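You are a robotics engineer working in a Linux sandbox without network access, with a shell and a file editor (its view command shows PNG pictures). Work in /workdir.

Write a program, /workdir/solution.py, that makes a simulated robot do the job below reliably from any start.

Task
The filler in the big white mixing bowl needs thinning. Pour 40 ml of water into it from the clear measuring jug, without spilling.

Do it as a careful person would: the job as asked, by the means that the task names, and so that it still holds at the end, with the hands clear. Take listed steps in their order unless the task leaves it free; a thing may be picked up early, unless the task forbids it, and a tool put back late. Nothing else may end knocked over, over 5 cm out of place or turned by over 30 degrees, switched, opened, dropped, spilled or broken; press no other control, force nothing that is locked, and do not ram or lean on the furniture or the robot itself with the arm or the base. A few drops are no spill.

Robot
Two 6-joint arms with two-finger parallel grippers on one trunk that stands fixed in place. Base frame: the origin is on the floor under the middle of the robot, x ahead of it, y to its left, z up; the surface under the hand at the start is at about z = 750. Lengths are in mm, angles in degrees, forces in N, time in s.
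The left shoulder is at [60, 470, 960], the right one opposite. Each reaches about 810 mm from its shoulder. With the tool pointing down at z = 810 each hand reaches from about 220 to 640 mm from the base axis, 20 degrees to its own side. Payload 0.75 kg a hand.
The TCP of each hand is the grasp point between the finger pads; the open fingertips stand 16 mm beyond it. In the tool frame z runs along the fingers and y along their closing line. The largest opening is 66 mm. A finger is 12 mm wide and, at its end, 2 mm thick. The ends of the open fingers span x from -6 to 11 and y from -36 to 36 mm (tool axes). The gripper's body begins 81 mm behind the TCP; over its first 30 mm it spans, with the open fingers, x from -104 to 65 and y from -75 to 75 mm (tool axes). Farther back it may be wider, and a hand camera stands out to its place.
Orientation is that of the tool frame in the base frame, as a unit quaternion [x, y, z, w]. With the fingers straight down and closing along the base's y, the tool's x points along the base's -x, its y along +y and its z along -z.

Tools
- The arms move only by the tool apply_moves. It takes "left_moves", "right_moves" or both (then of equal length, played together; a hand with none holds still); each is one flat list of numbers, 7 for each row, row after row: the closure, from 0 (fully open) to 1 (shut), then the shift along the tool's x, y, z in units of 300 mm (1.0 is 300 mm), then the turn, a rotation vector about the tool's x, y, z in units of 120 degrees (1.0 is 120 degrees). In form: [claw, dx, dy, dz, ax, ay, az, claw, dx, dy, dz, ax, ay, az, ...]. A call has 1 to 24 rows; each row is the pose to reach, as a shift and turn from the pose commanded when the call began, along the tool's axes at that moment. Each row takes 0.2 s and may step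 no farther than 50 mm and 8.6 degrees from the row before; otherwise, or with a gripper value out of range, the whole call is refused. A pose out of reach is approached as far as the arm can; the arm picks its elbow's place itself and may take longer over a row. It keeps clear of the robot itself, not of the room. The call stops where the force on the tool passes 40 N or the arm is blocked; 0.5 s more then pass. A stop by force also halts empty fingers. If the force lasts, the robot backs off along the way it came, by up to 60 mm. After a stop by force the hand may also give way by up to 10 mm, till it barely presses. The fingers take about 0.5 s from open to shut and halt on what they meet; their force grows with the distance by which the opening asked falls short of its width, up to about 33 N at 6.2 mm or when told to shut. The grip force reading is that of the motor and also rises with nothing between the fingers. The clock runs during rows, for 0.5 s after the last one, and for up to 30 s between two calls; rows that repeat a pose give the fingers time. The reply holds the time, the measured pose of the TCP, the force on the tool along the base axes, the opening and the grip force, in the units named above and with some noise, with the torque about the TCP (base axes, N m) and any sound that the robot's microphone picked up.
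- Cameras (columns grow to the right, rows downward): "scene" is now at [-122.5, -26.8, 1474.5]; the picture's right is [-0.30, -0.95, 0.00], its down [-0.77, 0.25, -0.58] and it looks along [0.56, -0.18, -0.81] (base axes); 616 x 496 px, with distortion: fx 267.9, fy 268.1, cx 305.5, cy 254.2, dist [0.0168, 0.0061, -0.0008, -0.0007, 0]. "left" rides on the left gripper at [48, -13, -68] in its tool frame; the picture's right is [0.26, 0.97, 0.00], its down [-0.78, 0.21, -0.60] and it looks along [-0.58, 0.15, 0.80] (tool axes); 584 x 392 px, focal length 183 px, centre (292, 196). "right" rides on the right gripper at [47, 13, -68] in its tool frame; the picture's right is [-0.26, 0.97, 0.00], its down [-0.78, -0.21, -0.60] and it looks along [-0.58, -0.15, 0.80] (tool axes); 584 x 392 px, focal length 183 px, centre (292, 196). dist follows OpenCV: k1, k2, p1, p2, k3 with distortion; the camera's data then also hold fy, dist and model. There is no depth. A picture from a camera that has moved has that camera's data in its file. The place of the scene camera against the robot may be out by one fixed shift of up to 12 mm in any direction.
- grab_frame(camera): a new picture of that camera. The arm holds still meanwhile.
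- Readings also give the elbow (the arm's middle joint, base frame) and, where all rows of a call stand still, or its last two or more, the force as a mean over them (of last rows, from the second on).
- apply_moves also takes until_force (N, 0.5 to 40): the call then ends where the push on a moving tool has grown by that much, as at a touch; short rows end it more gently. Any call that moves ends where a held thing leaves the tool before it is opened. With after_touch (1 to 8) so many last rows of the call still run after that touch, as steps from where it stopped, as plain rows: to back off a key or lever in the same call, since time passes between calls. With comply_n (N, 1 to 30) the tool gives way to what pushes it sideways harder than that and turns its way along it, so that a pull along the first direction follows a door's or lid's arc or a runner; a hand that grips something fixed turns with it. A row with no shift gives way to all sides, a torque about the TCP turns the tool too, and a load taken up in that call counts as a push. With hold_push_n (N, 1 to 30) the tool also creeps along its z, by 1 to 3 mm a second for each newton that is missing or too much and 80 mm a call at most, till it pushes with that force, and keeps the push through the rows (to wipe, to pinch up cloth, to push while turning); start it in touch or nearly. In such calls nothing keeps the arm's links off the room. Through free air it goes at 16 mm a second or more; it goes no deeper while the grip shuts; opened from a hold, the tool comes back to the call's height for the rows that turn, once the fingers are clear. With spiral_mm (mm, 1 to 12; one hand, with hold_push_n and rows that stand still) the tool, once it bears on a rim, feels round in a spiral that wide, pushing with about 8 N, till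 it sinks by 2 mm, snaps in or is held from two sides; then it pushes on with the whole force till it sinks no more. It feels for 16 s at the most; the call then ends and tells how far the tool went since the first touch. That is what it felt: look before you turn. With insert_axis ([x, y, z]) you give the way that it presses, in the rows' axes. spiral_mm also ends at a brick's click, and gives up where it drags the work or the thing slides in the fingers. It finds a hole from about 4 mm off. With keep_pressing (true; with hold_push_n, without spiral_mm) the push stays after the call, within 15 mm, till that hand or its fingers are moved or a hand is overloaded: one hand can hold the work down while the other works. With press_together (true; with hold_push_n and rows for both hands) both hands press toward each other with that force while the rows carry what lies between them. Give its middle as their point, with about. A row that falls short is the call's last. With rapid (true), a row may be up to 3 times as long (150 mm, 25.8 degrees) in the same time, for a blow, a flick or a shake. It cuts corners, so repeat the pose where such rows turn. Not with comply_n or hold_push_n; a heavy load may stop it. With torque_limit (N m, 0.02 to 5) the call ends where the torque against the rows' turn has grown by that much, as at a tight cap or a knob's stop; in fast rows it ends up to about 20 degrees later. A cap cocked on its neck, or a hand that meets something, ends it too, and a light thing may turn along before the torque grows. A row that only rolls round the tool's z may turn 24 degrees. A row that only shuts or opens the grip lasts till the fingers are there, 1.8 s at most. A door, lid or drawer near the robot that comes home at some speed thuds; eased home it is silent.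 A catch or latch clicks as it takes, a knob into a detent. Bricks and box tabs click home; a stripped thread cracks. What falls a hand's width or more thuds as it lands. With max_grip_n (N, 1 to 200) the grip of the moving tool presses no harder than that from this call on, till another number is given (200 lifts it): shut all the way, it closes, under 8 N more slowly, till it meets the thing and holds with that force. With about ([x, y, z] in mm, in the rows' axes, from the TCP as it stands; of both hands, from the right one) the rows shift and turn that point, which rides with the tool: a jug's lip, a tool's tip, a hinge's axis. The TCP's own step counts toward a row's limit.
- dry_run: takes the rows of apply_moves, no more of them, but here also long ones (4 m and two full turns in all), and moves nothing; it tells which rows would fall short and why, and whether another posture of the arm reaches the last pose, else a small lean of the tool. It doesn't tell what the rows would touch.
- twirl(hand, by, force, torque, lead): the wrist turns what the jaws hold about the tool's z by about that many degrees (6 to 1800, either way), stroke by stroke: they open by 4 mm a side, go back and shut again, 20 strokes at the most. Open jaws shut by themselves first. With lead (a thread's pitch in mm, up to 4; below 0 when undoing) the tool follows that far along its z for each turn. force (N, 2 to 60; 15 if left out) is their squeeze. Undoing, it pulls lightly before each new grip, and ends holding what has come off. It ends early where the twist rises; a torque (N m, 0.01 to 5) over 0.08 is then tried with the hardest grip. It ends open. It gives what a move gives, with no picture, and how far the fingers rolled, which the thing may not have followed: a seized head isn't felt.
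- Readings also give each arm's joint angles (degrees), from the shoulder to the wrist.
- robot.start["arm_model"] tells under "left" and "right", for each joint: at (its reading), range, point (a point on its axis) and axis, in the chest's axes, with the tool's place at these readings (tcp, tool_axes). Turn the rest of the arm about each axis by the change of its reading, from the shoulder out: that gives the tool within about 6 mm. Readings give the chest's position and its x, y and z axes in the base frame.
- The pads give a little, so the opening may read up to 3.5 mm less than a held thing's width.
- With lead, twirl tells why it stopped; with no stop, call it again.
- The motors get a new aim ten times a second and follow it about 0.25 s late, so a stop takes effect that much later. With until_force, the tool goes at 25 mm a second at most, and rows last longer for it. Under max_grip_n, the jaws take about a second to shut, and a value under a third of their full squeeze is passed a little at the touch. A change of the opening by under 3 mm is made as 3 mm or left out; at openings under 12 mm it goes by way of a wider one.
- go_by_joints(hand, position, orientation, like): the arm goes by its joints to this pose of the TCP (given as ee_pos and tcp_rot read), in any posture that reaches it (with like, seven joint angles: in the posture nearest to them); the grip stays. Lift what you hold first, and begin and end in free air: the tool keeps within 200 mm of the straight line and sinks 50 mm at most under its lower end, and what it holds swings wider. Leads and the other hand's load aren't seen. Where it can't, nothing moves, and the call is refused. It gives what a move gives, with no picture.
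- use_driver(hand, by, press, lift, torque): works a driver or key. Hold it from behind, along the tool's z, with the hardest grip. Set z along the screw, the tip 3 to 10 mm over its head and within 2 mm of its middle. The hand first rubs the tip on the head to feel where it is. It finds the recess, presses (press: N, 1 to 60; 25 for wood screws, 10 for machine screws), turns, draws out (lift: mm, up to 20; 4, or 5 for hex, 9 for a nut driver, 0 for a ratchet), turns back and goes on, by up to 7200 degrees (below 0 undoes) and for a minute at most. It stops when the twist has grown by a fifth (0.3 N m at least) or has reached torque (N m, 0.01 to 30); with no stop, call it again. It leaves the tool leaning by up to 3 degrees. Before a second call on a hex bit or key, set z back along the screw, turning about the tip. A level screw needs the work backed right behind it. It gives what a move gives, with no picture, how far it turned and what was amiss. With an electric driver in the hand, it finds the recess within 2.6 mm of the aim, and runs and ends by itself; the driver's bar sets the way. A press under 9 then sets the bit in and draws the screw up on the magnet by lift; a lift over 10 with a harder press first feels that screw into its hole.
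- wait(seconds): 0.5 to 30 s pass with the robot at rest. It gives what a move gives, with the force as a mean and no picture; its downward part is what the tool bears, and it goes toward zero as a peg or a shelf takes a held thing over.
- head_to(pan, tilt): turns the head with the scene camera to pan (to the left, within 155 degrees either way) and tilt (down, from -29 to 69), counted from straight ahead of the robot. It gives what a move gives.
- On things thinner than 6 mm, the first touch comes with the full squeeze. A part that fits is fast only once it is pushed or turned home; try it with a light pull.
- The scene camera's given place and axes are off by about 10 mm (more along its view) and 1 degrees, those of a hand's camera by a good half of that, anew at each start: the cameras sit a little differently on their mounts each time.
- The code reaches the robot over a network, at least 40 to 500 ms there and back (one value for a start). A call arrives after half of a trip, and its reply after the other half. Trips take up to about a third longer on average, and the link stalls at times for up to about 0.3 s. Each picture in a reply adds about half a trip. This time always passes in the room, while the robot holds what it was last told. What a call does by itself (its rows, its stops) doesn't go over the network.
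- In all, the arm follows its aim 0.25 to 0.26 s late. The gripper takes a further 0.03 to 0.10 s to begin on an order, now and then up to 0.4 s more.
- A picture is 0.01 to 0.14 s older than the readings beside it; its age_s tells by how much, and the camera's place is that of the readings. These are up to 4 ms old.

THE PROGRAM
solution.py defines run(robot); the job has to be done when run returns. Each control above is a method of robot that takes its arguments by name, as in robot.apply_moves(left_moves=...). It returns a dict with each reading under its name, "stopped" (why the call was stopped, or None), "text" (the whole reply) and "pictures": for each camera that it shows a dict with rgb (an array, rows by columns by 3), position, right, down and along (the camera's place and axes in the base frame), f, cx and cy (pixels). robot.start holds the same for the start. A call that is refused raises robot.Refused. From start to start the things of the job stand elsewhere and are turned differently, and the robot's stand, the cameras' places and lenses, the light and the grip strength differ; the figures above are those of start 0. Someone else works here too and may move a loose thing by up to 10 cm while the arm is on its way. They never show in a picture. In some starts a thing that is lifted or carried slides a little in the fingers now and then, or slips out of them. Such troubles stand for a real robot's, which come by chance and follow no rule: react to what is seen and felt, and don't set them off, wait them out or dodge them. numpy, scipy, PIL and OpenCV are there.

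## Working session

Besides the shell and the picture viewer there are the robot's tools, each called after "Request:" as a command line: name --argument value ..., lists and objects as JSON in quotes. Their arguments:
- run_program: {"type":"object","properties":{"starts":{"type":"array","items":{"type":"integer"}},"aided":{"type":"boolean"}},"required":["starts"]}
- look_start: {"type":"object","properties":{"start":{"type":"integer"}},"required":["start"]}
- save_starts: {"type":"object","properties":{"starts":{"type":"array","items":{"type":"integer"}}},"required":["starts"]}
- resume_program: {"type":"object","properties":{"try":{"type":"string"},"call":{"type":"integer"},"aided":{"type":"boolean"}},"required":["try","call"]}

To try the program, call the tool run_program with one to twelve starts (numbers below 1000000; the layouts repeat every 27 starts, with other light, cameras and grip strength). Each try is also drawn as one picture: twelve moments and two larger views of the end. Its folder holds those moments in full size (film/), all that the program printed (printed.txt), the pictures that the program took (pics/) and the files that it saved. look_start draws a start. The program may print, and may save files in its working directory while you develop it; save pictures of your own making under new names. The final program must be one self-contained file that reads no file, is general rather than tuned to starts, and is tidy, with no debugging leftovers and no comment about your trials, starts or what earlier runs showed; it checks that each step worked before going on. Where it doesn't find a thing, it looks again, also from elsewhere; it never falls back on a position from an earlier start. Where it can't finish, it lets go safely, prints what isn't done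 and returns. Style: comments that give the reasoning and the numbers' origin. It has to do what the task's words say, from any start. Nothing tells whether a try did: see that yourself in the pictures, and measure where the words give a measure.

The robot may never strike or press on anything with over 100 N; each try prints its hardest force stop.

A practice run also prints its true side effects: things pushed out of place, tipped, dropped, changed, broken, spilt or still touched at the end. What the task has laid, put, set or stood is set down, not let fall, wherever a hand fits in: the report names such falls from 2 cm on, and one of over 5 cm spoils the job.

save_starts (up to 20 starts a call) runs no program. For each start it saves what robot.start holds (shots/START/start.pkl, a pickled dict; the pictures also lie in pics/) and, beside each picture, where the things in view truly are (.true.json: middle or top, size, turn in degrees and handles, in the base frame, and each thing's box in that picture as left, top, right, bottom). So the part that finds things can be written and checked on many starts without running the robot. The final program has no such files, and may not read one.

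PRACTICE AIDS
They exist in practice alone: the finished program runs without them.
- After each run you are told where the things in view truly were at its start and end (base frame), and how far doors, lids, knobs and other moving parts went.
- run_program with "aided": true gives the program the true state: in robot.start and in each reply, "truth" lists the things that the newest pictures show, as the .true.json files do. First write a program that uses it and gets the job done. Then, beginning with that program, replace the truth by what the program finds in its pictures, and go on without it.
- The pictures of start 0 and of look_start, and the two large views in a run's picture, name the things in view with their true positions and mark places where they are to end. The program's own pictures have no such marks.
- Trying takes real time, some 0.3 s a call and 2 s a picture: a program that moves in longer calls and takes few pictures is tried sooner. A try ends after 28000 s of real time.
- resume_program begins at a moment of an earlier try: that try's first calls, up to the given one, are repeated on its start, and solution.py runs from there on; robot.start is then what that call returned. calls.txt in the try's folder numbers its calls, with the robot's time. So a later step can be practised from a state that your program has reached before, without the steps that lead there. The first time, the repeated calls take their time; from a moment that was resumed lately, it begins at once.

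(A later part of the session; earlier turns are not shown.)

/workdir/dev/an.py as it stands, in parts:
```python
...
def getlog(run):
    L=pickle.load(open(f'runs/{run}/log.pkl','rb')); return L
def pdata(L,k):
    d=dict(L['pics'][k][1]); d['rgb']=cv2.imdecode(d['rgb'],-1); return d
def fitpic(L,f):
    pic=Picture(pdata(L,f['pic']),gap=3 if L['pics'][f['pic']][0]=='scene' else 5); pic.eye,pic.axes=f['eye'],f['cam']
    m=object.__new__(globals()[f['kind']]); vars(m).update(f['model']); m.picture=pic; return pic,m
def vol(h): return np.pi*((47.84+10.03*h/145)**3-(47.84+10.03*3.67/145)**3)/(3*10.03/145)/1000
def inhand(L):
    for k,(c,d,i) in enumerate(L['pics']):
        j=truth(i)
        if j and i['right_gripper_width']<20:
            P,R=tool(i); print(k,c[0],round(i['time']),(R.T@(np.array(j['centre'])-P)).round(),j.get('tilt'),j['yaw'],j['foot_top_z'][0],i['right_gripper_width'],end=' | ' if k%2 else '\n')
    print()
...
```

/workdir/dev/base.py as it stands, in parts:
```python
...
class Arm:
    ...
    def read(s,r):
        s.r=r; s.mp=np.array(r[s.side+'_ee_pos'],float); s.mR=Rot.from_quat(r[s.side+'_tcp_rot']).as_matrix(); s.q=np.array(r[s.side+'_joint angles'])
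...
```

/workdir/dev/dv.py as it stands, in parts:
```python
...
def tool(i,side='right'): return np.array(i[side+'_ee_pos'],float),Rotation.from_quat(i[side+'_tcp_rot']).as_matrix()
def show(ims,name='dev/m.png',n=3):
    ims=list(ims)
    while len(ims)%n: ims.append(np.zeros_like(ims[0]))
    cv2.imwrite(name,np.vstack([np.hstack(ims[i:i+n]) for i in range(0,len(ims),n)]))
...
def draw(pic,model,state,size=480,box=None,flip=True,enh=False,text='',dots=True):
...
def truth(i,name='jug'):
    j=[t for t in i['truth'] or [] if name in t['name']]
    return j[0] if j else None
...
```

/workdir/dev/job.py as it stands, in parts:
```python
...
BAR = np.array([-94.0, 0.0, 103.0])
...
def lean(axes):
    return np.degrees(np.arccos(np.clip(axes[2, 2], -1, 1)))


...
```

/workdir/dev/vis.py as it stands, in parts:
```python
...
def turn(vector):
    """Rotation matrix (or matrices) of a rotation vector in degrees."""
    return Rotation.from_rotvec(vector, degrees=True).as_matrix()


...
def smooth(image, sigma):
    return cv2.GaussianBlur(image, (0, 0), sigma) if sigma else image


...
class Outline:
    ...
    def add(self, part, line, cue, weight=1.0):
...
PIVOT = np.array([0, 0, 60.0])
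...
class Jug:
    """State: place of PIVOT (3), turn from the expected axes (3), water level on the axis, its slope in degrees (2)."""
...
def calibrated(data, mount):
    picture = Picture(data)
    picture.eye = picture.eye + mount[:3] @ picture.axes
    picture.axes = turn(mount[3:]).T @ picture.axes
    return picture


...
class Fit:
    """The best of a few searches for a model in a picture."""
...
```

```bash
cd /workdir && cat > /tmp/a.py <<'E'
exec(open('dev/an.py').read())
for s in (4,21,13,35):
    L=getlog(f'018_start{s}'); print('== start',s)
    for c,p,a in L['notes']:
        if a[0]=='dip':
            t=np.array(a[3]); j=truth(L['pics'][p-1][2]); print('dip over %.1f brim %.1f'%a[1:3],np.diff(t[:,0]).round(1),(t[:,1]-a[2]).round(1),'after: read %.1f true'%t[-1,1],j and j.get('tilt'),'short',round(a[4]),'open',a[5])
        elif a[0]=='grip': print('grip',a[1],a[2],a[3])
        elif a[0]=='level':
            g=[f for f in L['fits'] if f['where']=='gauge' and p-6<=f['pic']<p]
            print('gauge',[round(float(f['state'][6]),2) for f in g],[round(f['merit']) for f in g],round(vol(a[1]),1))
    print([(f['where'][0],round(f['merit'])) for f in L['fits'] if f['where']!='gauge'])
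    inhand(L)
E
python /tmp/a.py | cut -c1-320
```

```text
== start 4
gauge [34.89, 33.86, 34.21, 34.35, 33.9, 34.08] [56, 44, 48, 50, 56, 54] 231.3
grip 1 9.5 [-97.4  15.5  99.9]
dip over 1.5 brim 62.4 [3.1 0.  2.2] [-7.6  1.1  1.1 -9.4] after: read 53.0 true 58 short 0 open 9.4
gauge [29.24, 28.89, 29.25, 29.0, 28.74, 29.11] [59, 48, 51, 49, 58, 56] 191.3
grip 1 8.5 [-96.5  12.6  97.5]
dip over 4.0 brim 64.5 [3.6 0.  2.3] [-7.8  3.8  3.8 -6.9] after: read 57.6 true 60 short 0 open 5.2
gauge [25.18, 24.91, 21.39, 24.52, 24.64, 24.59] [53, 51, 44, 50, 52, 52] 156.9
grip 1 8.6 [-96.8  13.8  98.8]
dip over -0.5 brim 66.5 [2.4 0.  2.2] [ -7.5  -0.3  -0.3 -11.2] after: read 55.2 true 61 short 0 open 7.9
gauge [22.38, 22.09, 22.73, 22.58, 20.57, 22.25] [56, 60, 48, 49, 54, 51] 139.2
[('s', 86), ('o', 32), ('o', 48), ('o', 63), ('t', 49), ('t', 46), ('s', 77), ('o', 45), ('o', 58), ('t', 50), ('t', 45), ('s', 82), ('o', 47), ('o', 60), ('t', 57), ('t', 56), ('s', 81), ('o', 43), ('o', 54)]
10 s 81 [ 32. -80.  15.] 55 135.0 823.0 9.4
11 r 93 [ 31. -79.  15.] 58 136.0 830.0 9.4 | 12 r 116 [ 46. -83.  18.] 12 115.0 738.0 9.5
13 r 117 [ 46. -84.  17.] 11 114.0 739.0 9.5 | 23 s 182 [ 28. -82.  -8.] 55 135.0 837.0 5.2 | 24 r 194 [ 28. -81.  -7.] 60 135.0 841.0 5.2
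25 r 217 [ 40. -83. -10.] 16 106.0 741.0 4.7 | 35 s 285 [ 32. -79.   2.] 59 130.0 842.0 7.9 | 36 r 296 [ 32. -79.   2.] 61 130.0 839.0 7.9
37 r 317 [ 47. -81.   3.] 9 91.0 755.0 7.9 | 38 r 319 [ 47. -82.   2.] 9 91.0 751.0 7.9
39 r 320 [ 47. -82.   2.] 9 91.0 748.0 7.9 | 
== start 21
gauge [30.9, 30.66, 30.76, 30.69, 30.7, 30.71] [54, 55, 52, 38, 54, 51] 204.2
grip 1 10.1 [-90.3  15.   96. ]
dip over 1.5 brim 63.8 [3.2 0.  2.4] [-7.8  1.   1.  -9.4] after: read 54.4 true 56 short 38 open 9.5
[('s', 79), ('o', 32), ('o', 41), ('o', 53), ('t', 59), ('t', 50), ('s', 54)]
10 s 99 [ 32. -80.  14.] 54 128.0 823.0 9.5
11 r 112 [ 31. -80.  14.] 56 129.0 830.0 9.5 | 
== start 13
gauge [35.85, 34.7, 33.05, 35.2, 35.14, 34.87] [67, 48, 50, 60, 60, 54] 238.1
grip -1 8.9 [-92.3 -12.1  97.4]
dip over 1.5 brim 62.0 [2.9 0.  2.4] [-7.   0.8  0.8 -9.8] after: read 52.2 true 56 short 0 open 8.2
gauge [32.43, 31.92, 32.03, 31.79, 31.68, 32.04] [70, 54, 57, 66, 61, 59] 214.2
grip -1 9.6 [-92.9 -12.3  97.7]
dip over 4.0 brim 63.3 [3.7 0.  2.4] [-7.5  3.4  3.4 -7. ] after: read 56.3 true 58 short 0 open 9.6
gauge [29.04, 28.06, 27.48, 28.07, 27.69, 27.73] [71, 60, 65, 64, 62, 66] 182.2
grip -1 9.9 [-92.4 -16.2  98.4]
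dip over -0.5 brim 65.0 [2.6 0.  2.3] [ -7.7  -0.8  -0.8 -11.4] after: read 53.6 true 55 short 0 open 9.6
gauge [28.9, 27.9, 27.67, 28.11, 27.64, 27.8] [62, 64, 58, 62, 57, 60] 181.9
[('s', 79), ('o', 33), ('o', 50), ('o', 61), ('t', 34), ('t', 33), ('s', 62), ('o', 43), ('o', 55), ('t', 30), ('t', 30), ('s', 73), ('o', 40), ('o', 48), ('t', 33), ('t', 27), ('t', 29), ('s', 61), ('o', 41), ('o', 50)]
10 s 70 [52. 73. 23.] 53 -93.0 816.0 8.2
11 r 82 [53. 74. 23.] 56 -93.0 816.0 8.2 | 12 r 103 [27. 55. 16.] 14 -75.0 740.0 6.3
22 s 167 [49. 73. 29.] 52 -83.0 823.0 9.6
23 r 180 [49. 75. 30.] 58 -82.0 823.0 9.6 | 24 r 200 [22. 51. 29.] 6 -60.0 745.0 9.6
35 s 290 [58. 74. 43.] 54 -80.0 794.0 9.2 | 36 r 302 [58. 74. 42.] 55 -81.0 797.0 9.2
37 r 323 [30. 52. 39.] 3 -55.0 747.0 9.2 | 38 r 324 [30. 52. 40.] 3 -55.0 747.0 9.2
39 r 326 [30. 52. 39.] 3 -55.0 747.0 9.2 | 
== start 35
gauge [28.13, 29.69, 29.83, 30.92, 30.67, 29.44] [53, 42, 42, 42, 54, 52] 196.8
grip 1 8.7 [-96.9  12.5  99.4]
dip over 1.5 brim 64.2 [3.  0.  2.4] [ -6.9   0.8   0.8 -10. ] after: read 54.2 true 52 short 20 open 8.4
gauge [27.27, 29.41, 29.61, 30.71, 30.45, 29.44] [50, 42, 41, 45, 56, 55] 195.0
grip 1 8.4 [-97.   12.1 100.6]
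dip over 4.0 brim 64.3 [3.7 0.  2.3] [-7.5  3.8  3.8 -7.2] after: read 57.1 true 55 short 20 open 8.1
gauge [27.36, 29.65, 29.14, 30.18, 30.64, 29.02] [51, 42, 35, 46, 54, 49] 193.9
grip 1 7.8 [-93.7  14.2  96.4]
dip over -0.5 brim 64.4 [2.7 0.  2.3] [ -7.8  -0.2  -0.2 -11.1] after: read 53.2 true 53 short 21 open 7.8
gauge [29.38, 29.9, 29.4, 30.28, 29.56, 29.75] [50, 42, 38, 42, 52, 52] 196.0
[('s', 90), ('o', 33), ('o', 49), ('o', 61), ('t', 52), ('t', 49), ('s', 66), ('o', 41), ('o', 53), ('t', 48), ('t', 49), ('t', 44), ('t', 47), ('s', 62), ('o', 43), ('o', 52), ('t', 55), ('t', 61), ('s', 64), ('o', 43), ('o', 55)]
10 s 74 [ 41. -83.  25.] 50 145.0 830.0 8.7
11 r 86 [ 39. -85.  25.] 52 145.0 827.0 8.4 | 12 r 107 [ 11. -66.  11.] 0 106.0 750.0 8.4
24 s 186 [ 43. -84.  23.] 49 145.0 829.0 8.1
25 r 198 [ 42. -85.  22.] 55 144.0 827.0 8.1 | 26 r 219 [ 14. -66.  10.] 2 103.0 752.0 8.1
36 s 295 [ 37. -84.  20.] 51 144.0 829.0 7.8
37 r 306 [ 37. -84.  20.] 53 143.0 823.0 7.8 | 38 r 328 [ 12. -67.   3.] 3 91.0 748.0 8.1
```

View /workdir/runs/018_start13/film.png

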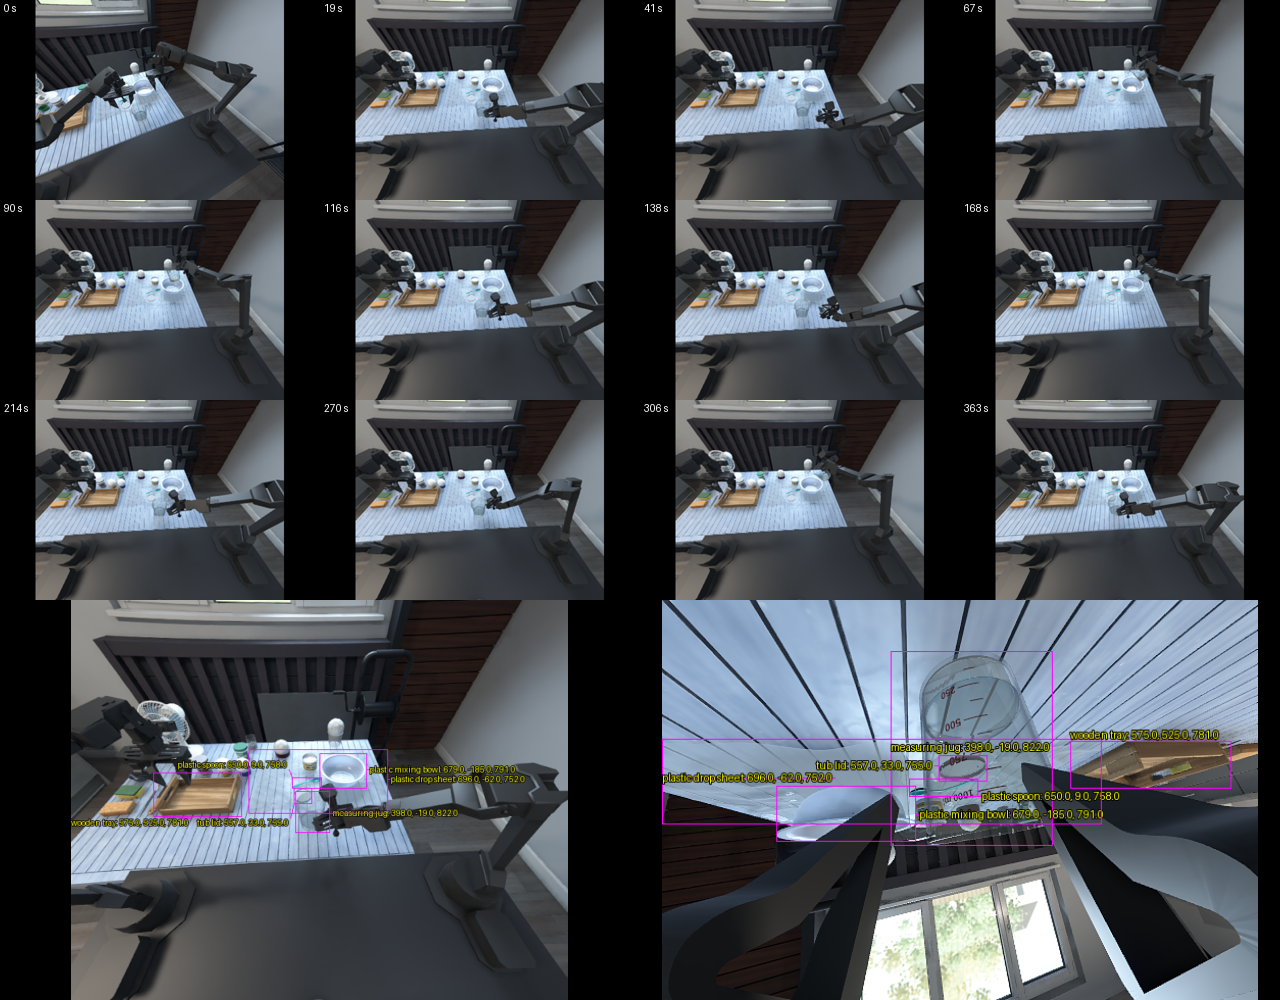

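```bash
cd /workdir && cat > /tmp/a.py <<'E'
exec(open('dev/an.py').read())
ims=[]
for s,ns in ((35,(0,1,3,4)),(4,(0,2,4,14)),(13,(0,2,4,5))):
    L=getlog(f'018_start{s}'); g=[f for f in L['fits'] if f['where']=='gauge']
    for n in ns:
        f=g[n]; pic,m=fitpic(L,f); print(f['parts'])
        ims.append(draw(pic,m,f['state'],size=480,text=f"{s}:{n} {f['state'][6]:.1f}"))
show(ims,n=4)
E
python /tmp/a.py | cut -c1-250
```

```text
{'base': 0.18, 'figures': 0.03, 'floor': 0.36, 'handle': 0.18, 'side': 0.49, 'ticks': 0.01, 'water1': 0.26, 'water2': 0.06}
{'base': 0.38, 'figures': 0.16, 'floor': 0.26, 'handle': 0.1, 'side': 0.38, 'ticks': 0.04, 'water1': 0.21, 'water2': -0.03}
{'base': 0.36, 'figures': 0.18, 'floor': 0.32, 'handle': 0.01, 'side': 0.31, 'ticks': 0.02, 'water1': 0.28, 'water2': 0.14}
{'base': 0.38, 'figures': 0.12, 'floor': 0.38, 'handle': 0.09, 'side': 0.41, 'ticks': 0.0, 'water1': 0.31, 'water2': 0.2}
{'base': 0.38, 'figures': 0.02, 'floor': 0.35, 'handle': 0.19, 'side': 0.4, 'ticks': 0.0, 'water1': 0.26, 'water2': 0.13}
{'base': 0.3, 'figures': 0.08, 'floor': 0.3, 'handle': 0.14, 'side': 0.38, 'ticks': 0.02, 'water1': 0.26, 'water2': 0.08}
{'base': 0.38, 'figures': 0.17, 'floor': 0.35, 'handle': 0.12, 'side': 0.39, 'ticks': 0.06, 'water1': 0.3, 'water2': 0.13}
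{'base': 0.06, 'figures': 0.15, 'floor': 0.44, 'handle': 0.12, 'side': 0.36, 'ticks': 0.0, 'water1': 0.28, 'water2': -0.05}
{'base': 0.34, 'figures': 0.3, 'floor': 0.24, 'handle': 0.24, 'side': 0.52, 'ticks': 0.19, 'water1': 0.25, 'water2': 0.19}
{'base': 0.04, 'figures': 0.13, 'floor': 0.41, 'handle': 0.19, 'side': 0.38, 'ticks': 0.0, 'water1': 0.28, 'water2': 0.06}
{'base': 0.32, 'figures': 0.27, 'floor': 0.27, 'handle': 0.16, 'side': 0.44, 'ticks': 0.18, 'water1': 0.28, 'water2': 0.18}
{'base': 0.28, 'figures': 0.15, 'floor': 0.26, 'handle': 0.15, 'side': 0.43, 'ticks': 0.06, 'water1': 0.27, 'water2': 0.14}
```

View /workdir/dev/m.png

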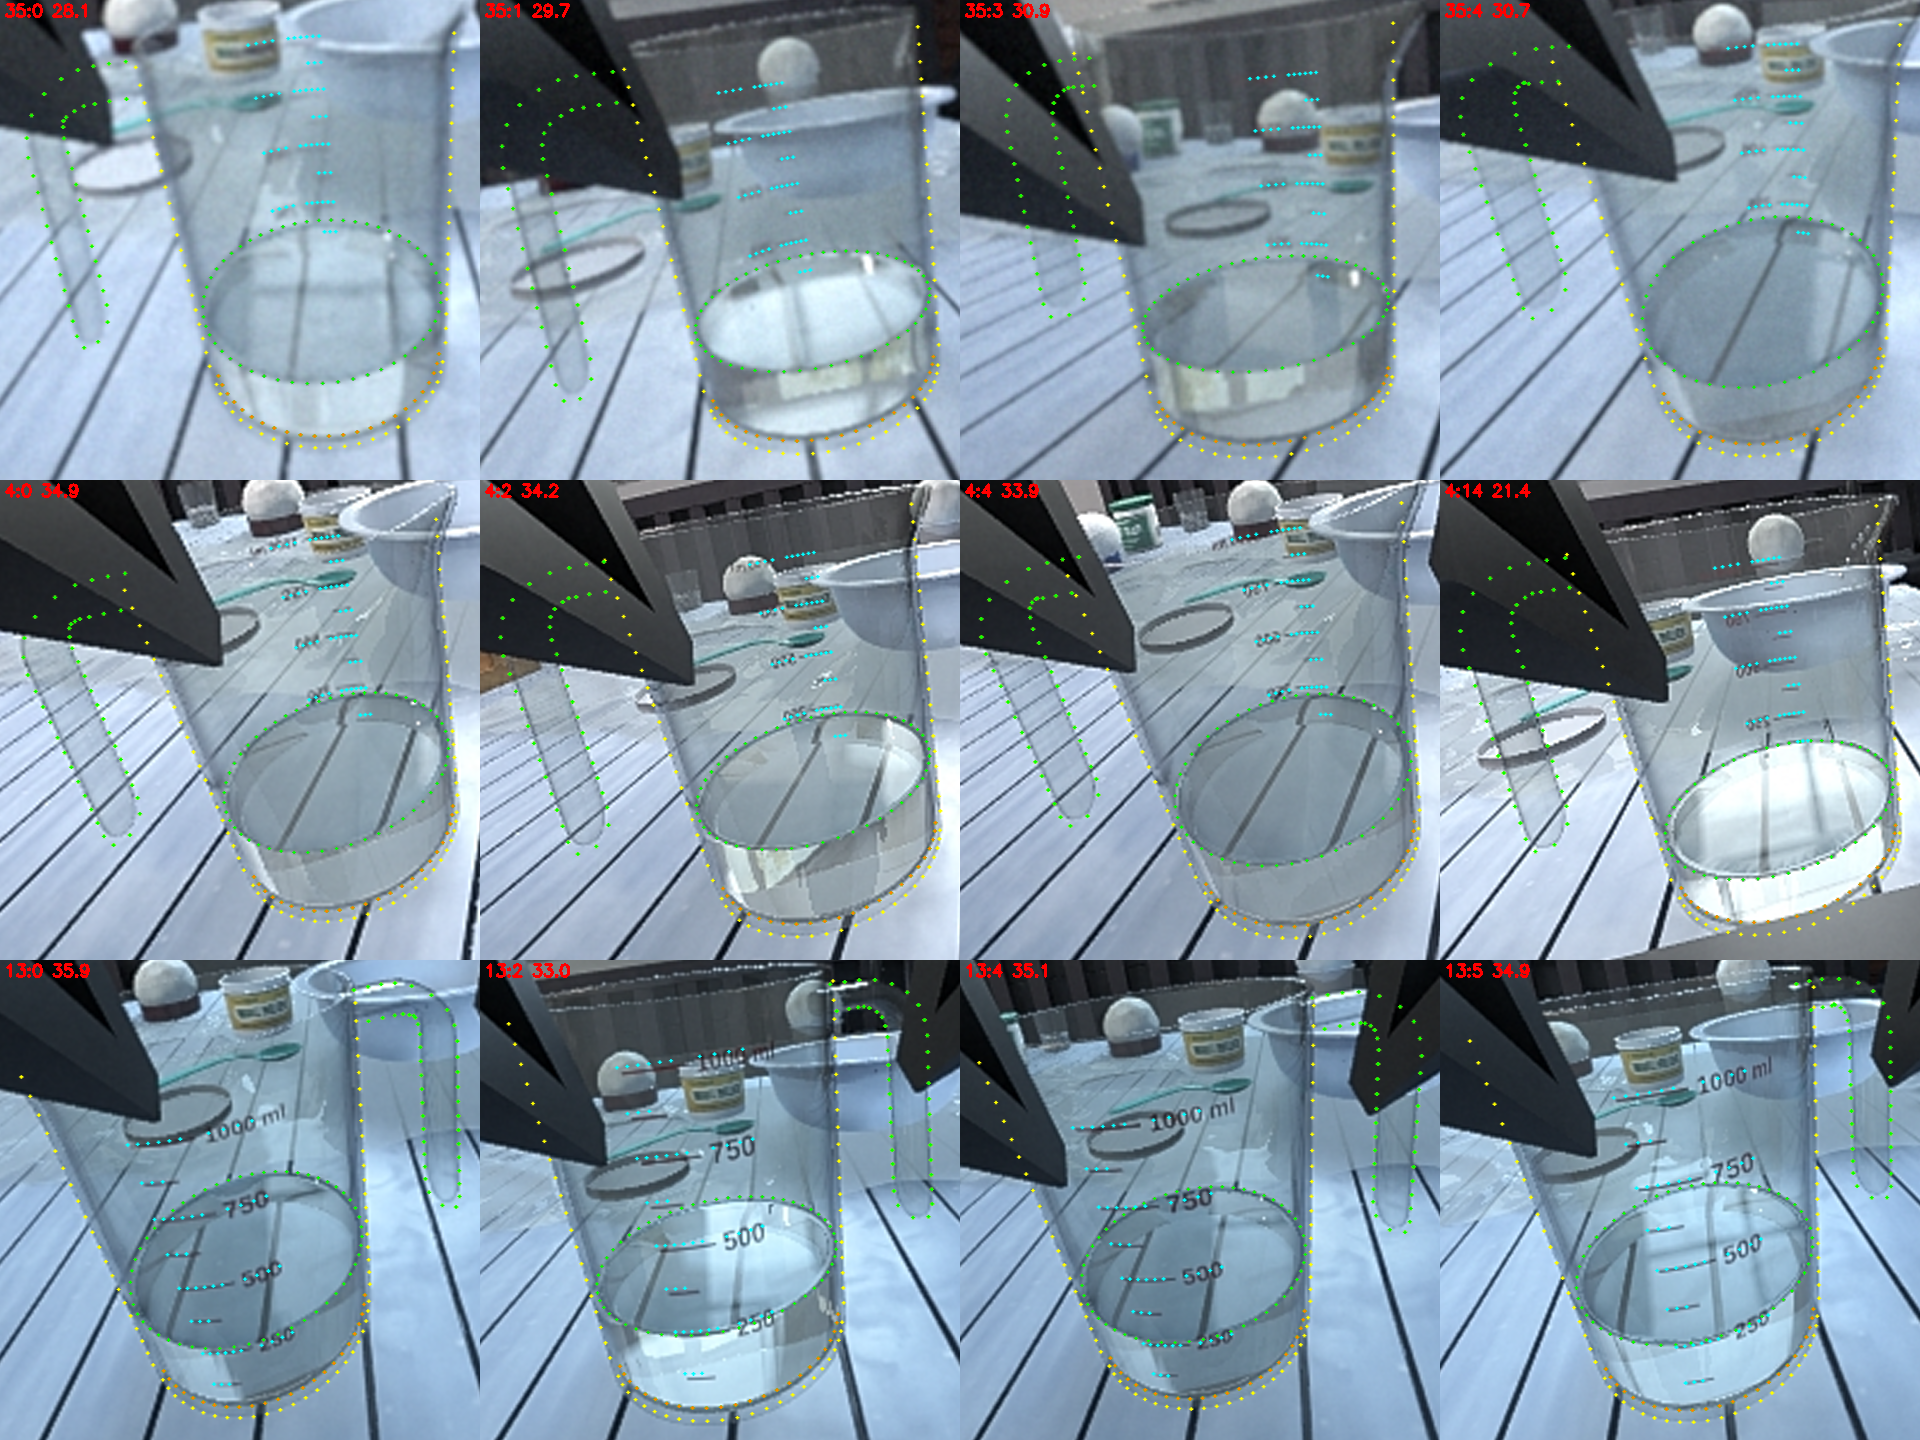

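```bash
cd /workdir && cat > /tmp/a.py <<'E'
exec(open('dev/an.py').read())
ims=[]
for s,ks in ((35,(11,25,37)),(4,(11,24,36)),(21,(11,)),(13,(11,))):
    L=getlog(f'018_start{s}')
    for k in ks:
        im=cv2.cvtColor(pdata(L,k)['rgb'],cv2.COLOR_RGB2BGR)[::-1,::-1]
        im=im[40:,294:] if s!=13 else im[40:,:290]
        im=cv2.resize(im,None,fx=1.7,fy=1.7,interpolation=cv2.INTER_CUBIC)
        ims.append(cv2.putText(im,f'{s}:{k}',(5,20),0,.7,(0,255,255),2))
show(ims,n=4)
E
python /tmp/a.py
```

```text
(no output)
```

View /workdir/dev/m.png

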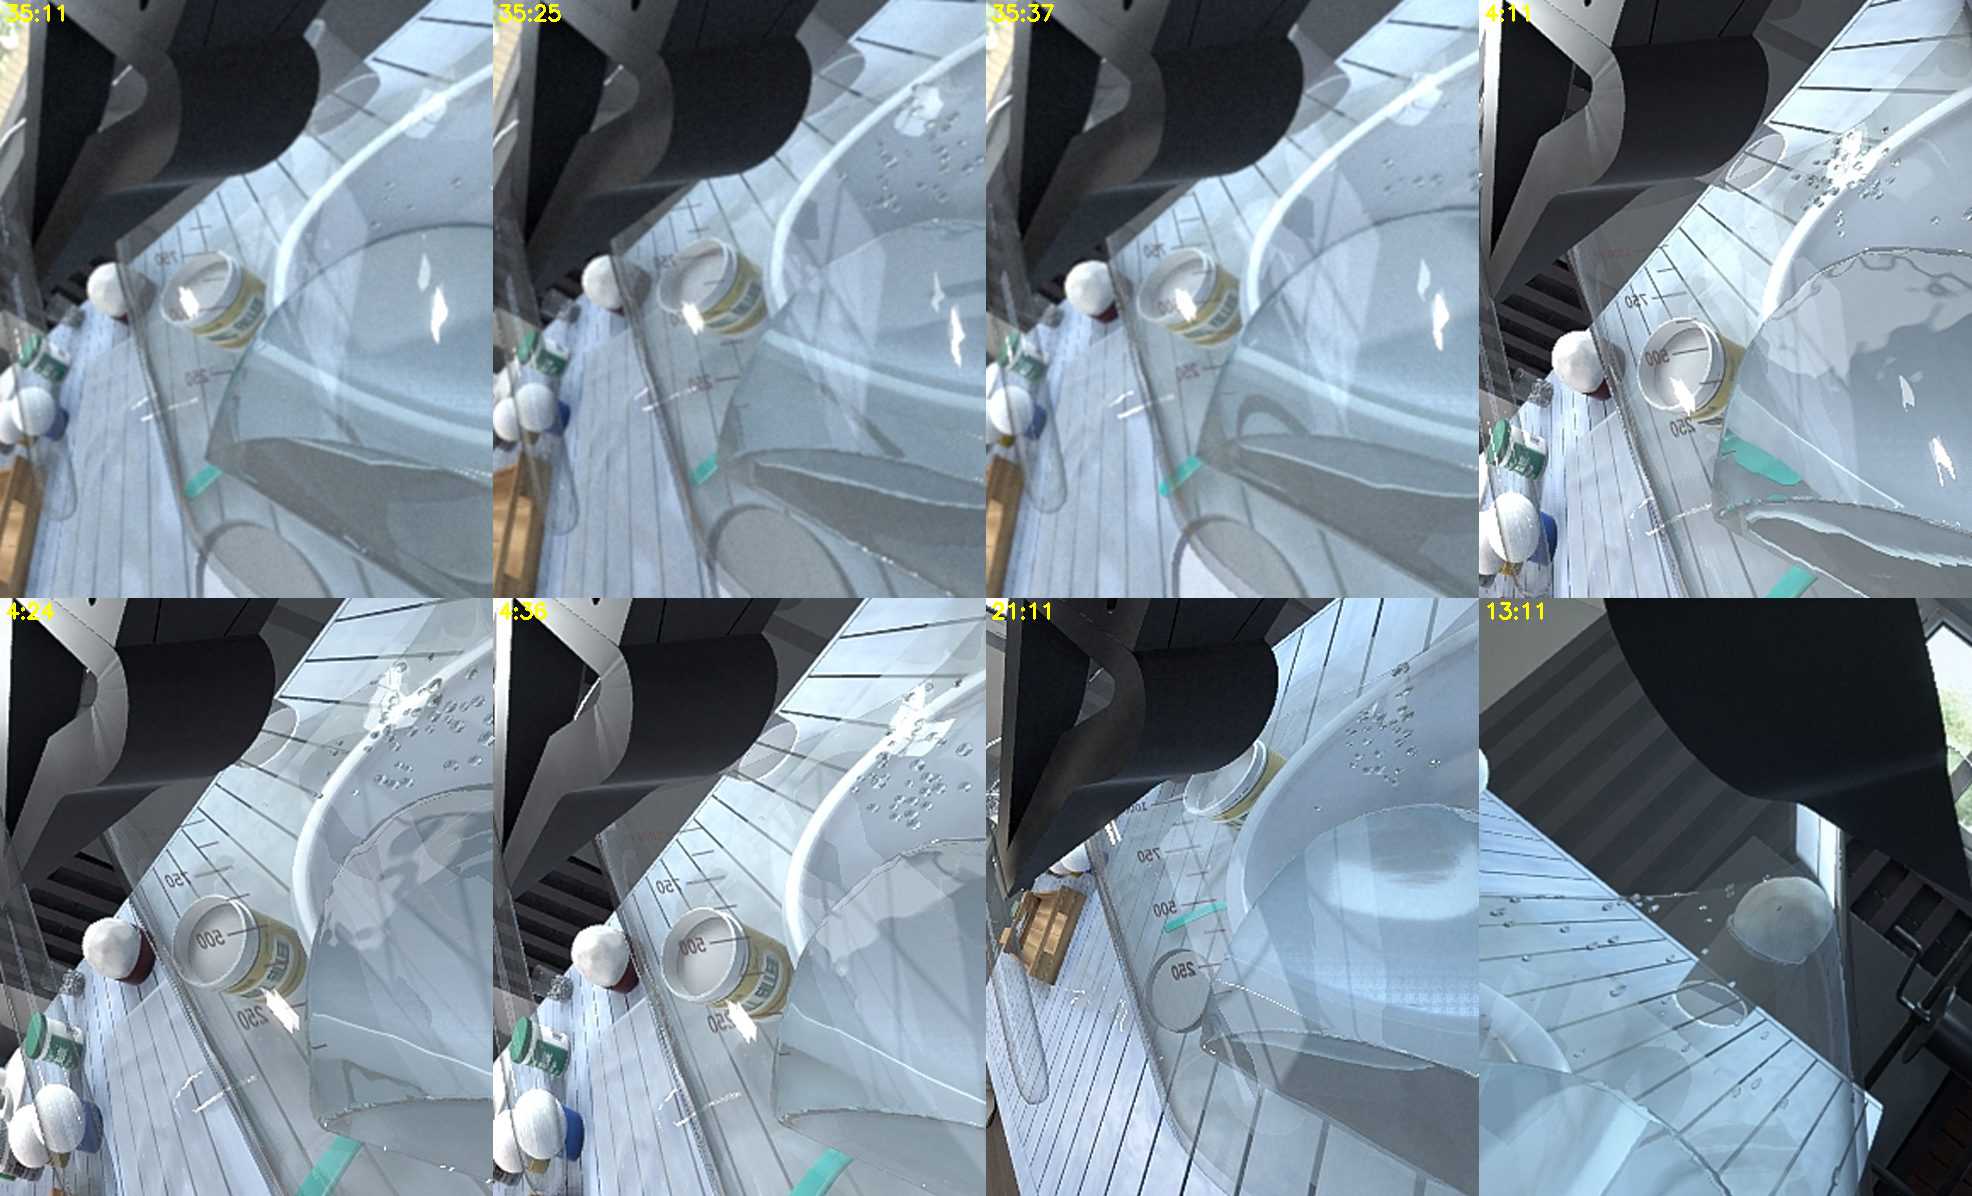

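```bash
cd /workdir && cat > dev/tip.py <<'E'
exec(open('dev/an.py').read())
R0,K,FL=47.84,10.03/145,3.67
def held(front,tilt):
    z=np.linspace(FL,145,150); r=R0+K*z
    c=np.clip(((z-front[...,None])/np.tan(np.radians(tilt))[...,None]+R0+K*front[...,None])/r,-1,1)
    return (r*r*(np.arccos(c)-c*np.sqrt(1-c*c))).mean(-1)*(145-FL)/1000
from scipy.interpolate import RectBivariateSpline
_t=np.arange(30,80,2.); _v=np.arange(60,400,20.); _f=np.arange(20,260,2.)
FRONT=RectBivariateSpline(_t,_v,[np.interp(_v,held(_f,np.full(len(_f),t)),_f) for t in _t])
def waterline(states,u,chord):
    t=np.tan(np.radians(states[:,7:8])); front=FRONT.ev(states[:,7],states[:,6])[:,None]
    level=front-t*(R0+K*front); rf=R0+K*FL
    edge=np.arccos(np.clip((FL-level)/(t*rf),-.99,.99))
    a=u*edge; z=(level+t*R0*np.cos(a))/(1-t*K*np.cos(a)); r=R0+K*z-INSET
    x=np.where(chord,rf*np.cos(edge),r*np.cos(a)); y=np.where(chord,u*rf*np.sin(edge),r*np.sin(a)); z=np.where(chord,FL,z)
    c,s=np.cos(np.radians(states[:,8:9])),np.sin(np.radians(states[:,8:9]))
    return np.stack([c*x-s*y,s*x+c*y,z],-1)
INSET=0.6
class Tipped(Jug):
    def __init__(s,picture,base,axes,V,tilt,spread,looks,water,roll=0):
        Jug.__init__(s,picture,base,axes,V,spread,looks); s.expected[7]=tilt; s.expected[8]=roll; s.water=water
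        lever=np.zeros((9,3)); lever[:3]=np.cross(np.eye(3),s.expected[:3]-(base+axes@BAR)).T*np.radians(1); lever[3:6]=np.eye(3)
        s.lever=lever
    def outline(s,picture,state):
        o=Jug.outline(s,picture,np.r_[state[:6],30,0,0])
        front=FRONT.ev(state[7],state[6]); t=np.tan(np.radians(state[7]))
        dry=(o.points[:,2]>front-t*(R0+K*front-o.points[:,0])+3)
        for k in ('points','runs','cues','parts','weights'): setattr(o,k,getattr(o,k)[dry])
        for part,cue,w in s.water:
            u={'wet1':np.linspace(0.3,1,25),'wet0':np.linspace(-.3,.3,21),'wet2':np.linspace(1,-1,17)}[part]
            o.add(part,np.c_[u,0*u,0*u],cue,w)
        return o
    def place(s,states,outline,points):
        wet=np.char.startswith(outline.parts,'wet')
        local=np.repeat(points[None],len(states),0)
        local[:,wet]=waterline(states,points[wet,0],outline.parts[wet]=='wet2')
        return (local-PIVOT)@(turn(states[:,3:6])@s.axes).transpose(0,2,1)+states[:,None,:3]
VS={('017_start1'):[256,252,250],'017_start17':[237.9,210.7,180.1,138.9,118.3]}
def cases():
    out=[]
    for run,ks in (('017_start1',[(12,256),(13,256),(21,252),(22,252),(30,250),(31,250)]),('017_start17',[(12,238),(13,238),(21,211),(22,211),(30,180),(31,180),(40,139),(49,118)]),
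                   ('018_start4',[(11,191),(24,157),(36,139)]),('018_start21',[(11,195)]),('018_start35',[(11,196),(25,195),(37,195)])):
        L=getlog(run); mount=[f for f in L['fits'] if f['kind']=='Fingers'][0]['state']
        for k,V in ks:
            g=[a for c,p,a in L['notes'] if a[0]=='grip' and p<=k][-1]; i=L['pics'][k][2]; P,R=tool(i)
            axes=R@g[4].T; base=P-axes@g[3]
            out.append(dict(name=f'{run[-7:]}:{k}',data=pdata(L,k),mount=mount,base=base,axes=axes,V=V,true=truth(i)['tilt'],read=lean(axes),tool=R))
    return out
LOOKS=[("side","dark",1),("side","line",.5),("handle","dark",.7),("handle","line",.7),("ticks","red",1),("figures","red",1),("base","dark",.3),("rim2","line",.3)]
WATER=[("wet0","line",1),("wet0","blue",.7),("wet1","line",1),("wet1","blue",.7),("wet2","line",.7)]
def model(c,pic):
    m=Tipped(pic,c['base'],c['axes'],c['V'],c['read']+2,[3,3,3,.1,.1,.1,4,3,5],LOOKS,WATER)
    z=c['tool'][:,2]; m.prior[:3,:3]+=np.outer(z,z)*10**2; m.prior+=4**2*m.lever@m.lever.T
    return m
if __name__=='__main__':
    rng=np.random.default_rng(0); ims=[]
    for c in cases():
        pic=calibrated(c['data'],c['mount']); m=model(c,pic); t0=time.time(); f=Fit(pic,m,rng,tries=3)
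        print(c['name'],'read %.1f true %d fit %.1f'%(c['read'],c['true'],f.state[7]),(f.state-m.expected),round(f.merit),round(time.time()-t0,1))
        ims.append(draw(pic,m,f.state,size=480,box=(150,180,180),text=c['name']))
    show(ims[::2][:12],n=4)
E
python dev/tip.py
```

```text
_start1:12 read 52.2 true 56 fit 59.4 [ 1.6 24.8 -5.7  3.3  0.9 -1.3  1.3  5.3 -3.8] 39 2.1
_start1:13 read 57.4 true 61 fit 63.6 [ 4.9 22.2 -3.1  1.5  0.6 -1.3 -0.2  4.2 -2.5] 39 2.1
_start1:21 read 51.4 true 54 fit 57.3 [ 2.6 20.4 -3.6  1.7 -0.8  1.6  0.9  3.8 -6.4] 40 2.1
_start1:22 read 56.4 true 59 fit 62.4 [ 3.5 23.1 -3.8  1.  -0.4  2.4 -0.4  4.  -3.5] 40 2.0
_start1:30 read 53.7 true 58 fit 59.8 [ 4.7 25.1 -3.7  0.9  1.  -0.5  0.5  4.1 -6.6] 30 2.0
_start1:31 read 58.1 true 62 fit 64.7 [ 5.9 23.4 -0.8  3.3 -1.2 -5.8 -0.4  4.6 -6.7] 32 2.0
start17:12 read 54.4 true 58 fit 56.2 [-1.6 17.  -1.8  4.   3.2 -1.9 -0.5 -0.2 -1.7] 32 2.2
start17:13 read 59.4 true 63 fit 68.1 [-4.2 15.5 -1.4  3.4  3.4 -7.2  0.5  6.7 -4.1] 30 2.1
start17:21 read 55.6 true 59 fit 59.3 [-7.3 22.7 -5.9  3.   4.9 -1.1  0.4  1.7  7. ] 34 2.2
start17:22 read 60.7 true 64 fit 69.0 [ 0.4 17.   0.4  3.6  3.3 -2.1  0.1  6.3 -9.1] 36 2.3
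start17:30 read 57.8 true 61 fit 58.1 [  8.7 -20.8   6.2  -6.2  -5.    3.4  -0.9  -1.8   0. ] 26 2.3
start17:31 read 62.3 true 65 fit 67.1 [  0.2 -10.5   1.2  -4.1  -0.6   1.4   0.6   2.8   5.7] 24 2.3
start17:40 read 64.8 true 68 fit 72.1 [ 3.  -0.6 -0.7  0.7 -0.6  0.7  1.1  5.3  2.2] 28 2.3
start17:49 read 66.3 true 69 fit 76.0 [-0.3 17.6 -0.2  3.1  2.6 -2.9  1.9  7.7 -0.6] 42 2.3
_start4:11 read 53.0 true 58 fit 63.3 [ 0.3 16.4 -0.6  3.1  0.5 -4.   0.4  8.4 -7.1] 33 2.3
_start4:24 read 57.6 true 60 fit 65.9 [-7.8 -0.9 -2.4 -6.7  5.8  8.5  0.7  6.3  6.9] 42 2.2
_start4:36 read 55.2 true 61 fit 68.2 [-8.7  7.4 -1.2 -1.8  6.8  4.4  2.  11.   4.5] 39 2.4
start21:11 read 54.4 true 56 fit 65.3 [ 4.7 14.9 -7.1  0.9  0.2 -4.5  0.2  9.   5.4] 30 2.2
start35:11 read 54.2 true 52 fit 52.7 [ 0.3 18.6 -2.4  4.1  1.  -5.   2.  -3.5 -0.1] 38 2.1
start35:25 read 57.1 true 55 fit 66.7 [-0.9 11.3  2.1  2.4  3.4 -1.   1.   7.6  0.8] 37 2.3
start35:37 read 53.2 true 53 fit 53.1 [-1.9 13.2 -3.4  4.   3.2 -3.8 -1.3 -2.1  1.7] 37 2.1
```

View /workdir/dev/m.png

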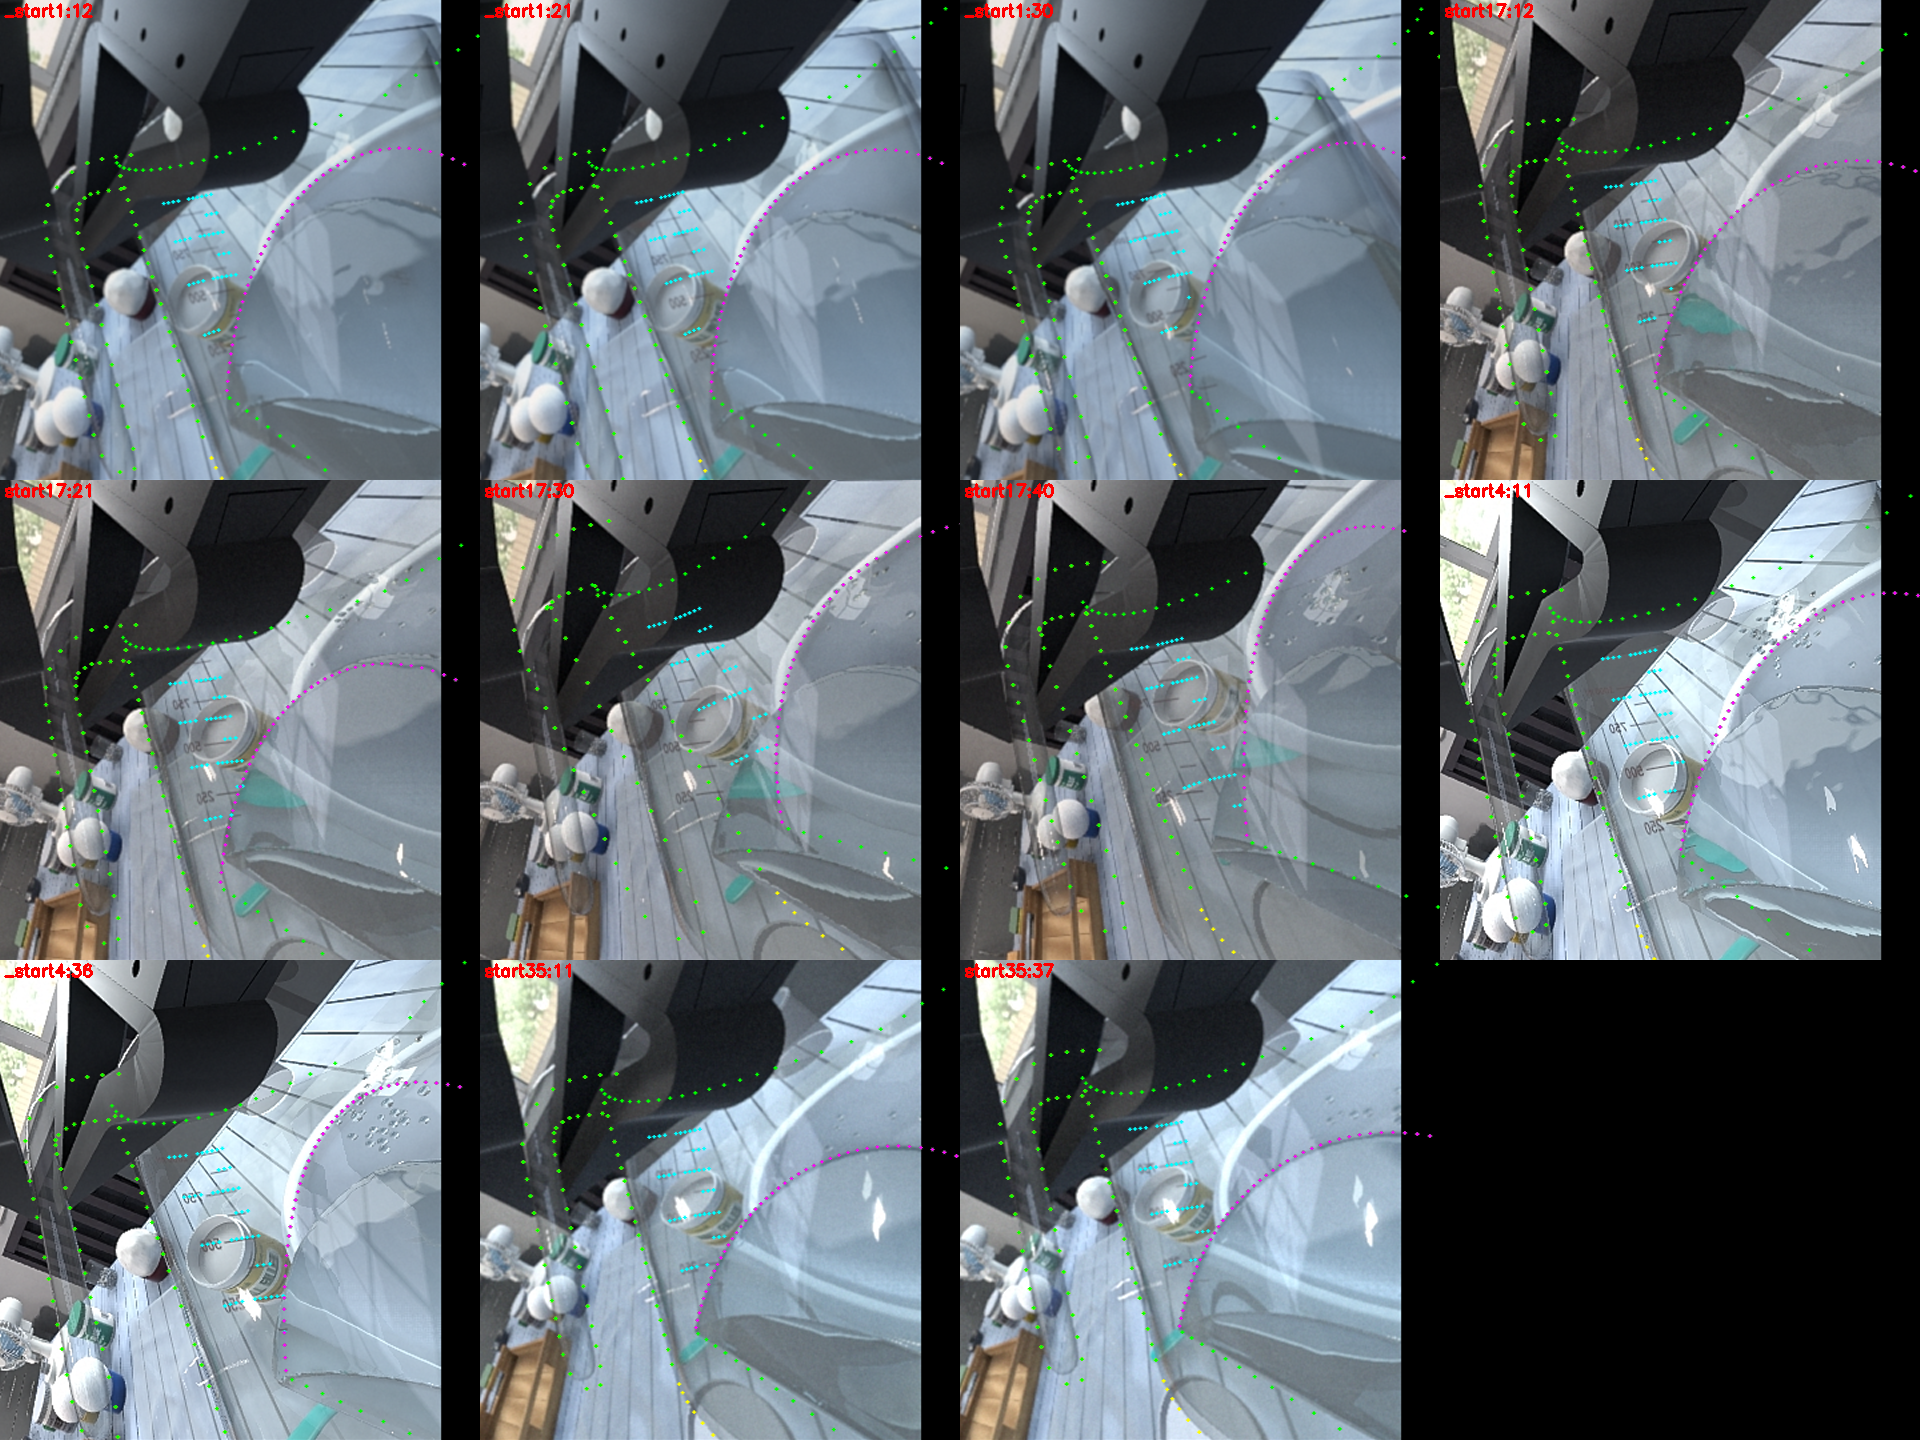

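```bash
cd /workdir && cat > /tmp/a.py <<'E'
exec(open('dev/an.py').read())
ims=[]
for run,ks in (('017_start17',(12,13,21,22,30,31,40,49)),('017_start1',(12,13,14,21,22,23)),('017_start17',(6,12,22,31,15))):
    L=getlog(run); P=np.array([pdata(L,k)['rgb'] for k in ks]).astype(np.float32)
    G=np.log(np.array([smooth(p,0.7) for p in P])+10); H=np.median([g-smooth(g,4) for g in G],0)
    im=np.clip(128+900*H,0,255).astype(np.uint8)[::-1,::-1,::-1][:,230:]
    ims.append(cv2.resize(im,None,fx=1.8,fy=1.8,interpolation=cv2.INTER_CUBIC))
show(ims)
for s in (4,13,35):
    L=getlog(f'018_start{s}')
    for k,(c,d,i) in enumerate(L['pics']):
        if L['calls'][i['call']][1]=='picture' and i.get('stopped') or (c=='right' and i['right_gripper_width']<15 and i['right_ee_pos'][2]<900):
            g=[a for c,p,a in L['notes'] if a[0]=='grip' and p<=k][-1]; z=(g[5][0]+g[5][1]@g[3])[2]; j=truth(i)
            print(s,k,'dz',round(i['right_ee_pos'][2]-z),'Fz',i['right_wrist_force'][2],j.get('tilt'),j['foot_top_z'],bool(i['stopped']))
E
python /tmp/a.py
```

```text
4 12 dz 10 Fz -4.3 12 [738.0, 920.0] True
4 13 dz 10 Fz -4.2 11 [739.0, 919.0] True
4 25 dz 0 Fz -3.3 16 [741.0, 923.0] True
4 37 dz 14 Fz -6.5 9 [755.0, 918.0] True
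4 38 dz 11 Fz -4.2 9 [751.0, 915.0] True
4 39 dz 7 Fz -4.4 9 [748.0, 910.0] True
13 12 dz 5 Fz -5.2 14 [740.0, 921.0] True
13 24 dz 4 Fz -4.8 6 [745.0, 908.0] True
13 37 dz 14 Fz -4.7 3 [747.0, 902.0] True
13 38 dz 14 Fz -3.4 3 [747.0, 902.0] True
13 39 dz 14 Fz -4.1 3 [747.0, 902.0] True
35 12 dz 0 Fz -2.2 0 [750.0, 896.0] True
35 26 dz 7 Fz -2.2 2 [752.0, 903.0] True
35 38 dz 8 Fz -0.2 3 [748.0, 904.0] True
```

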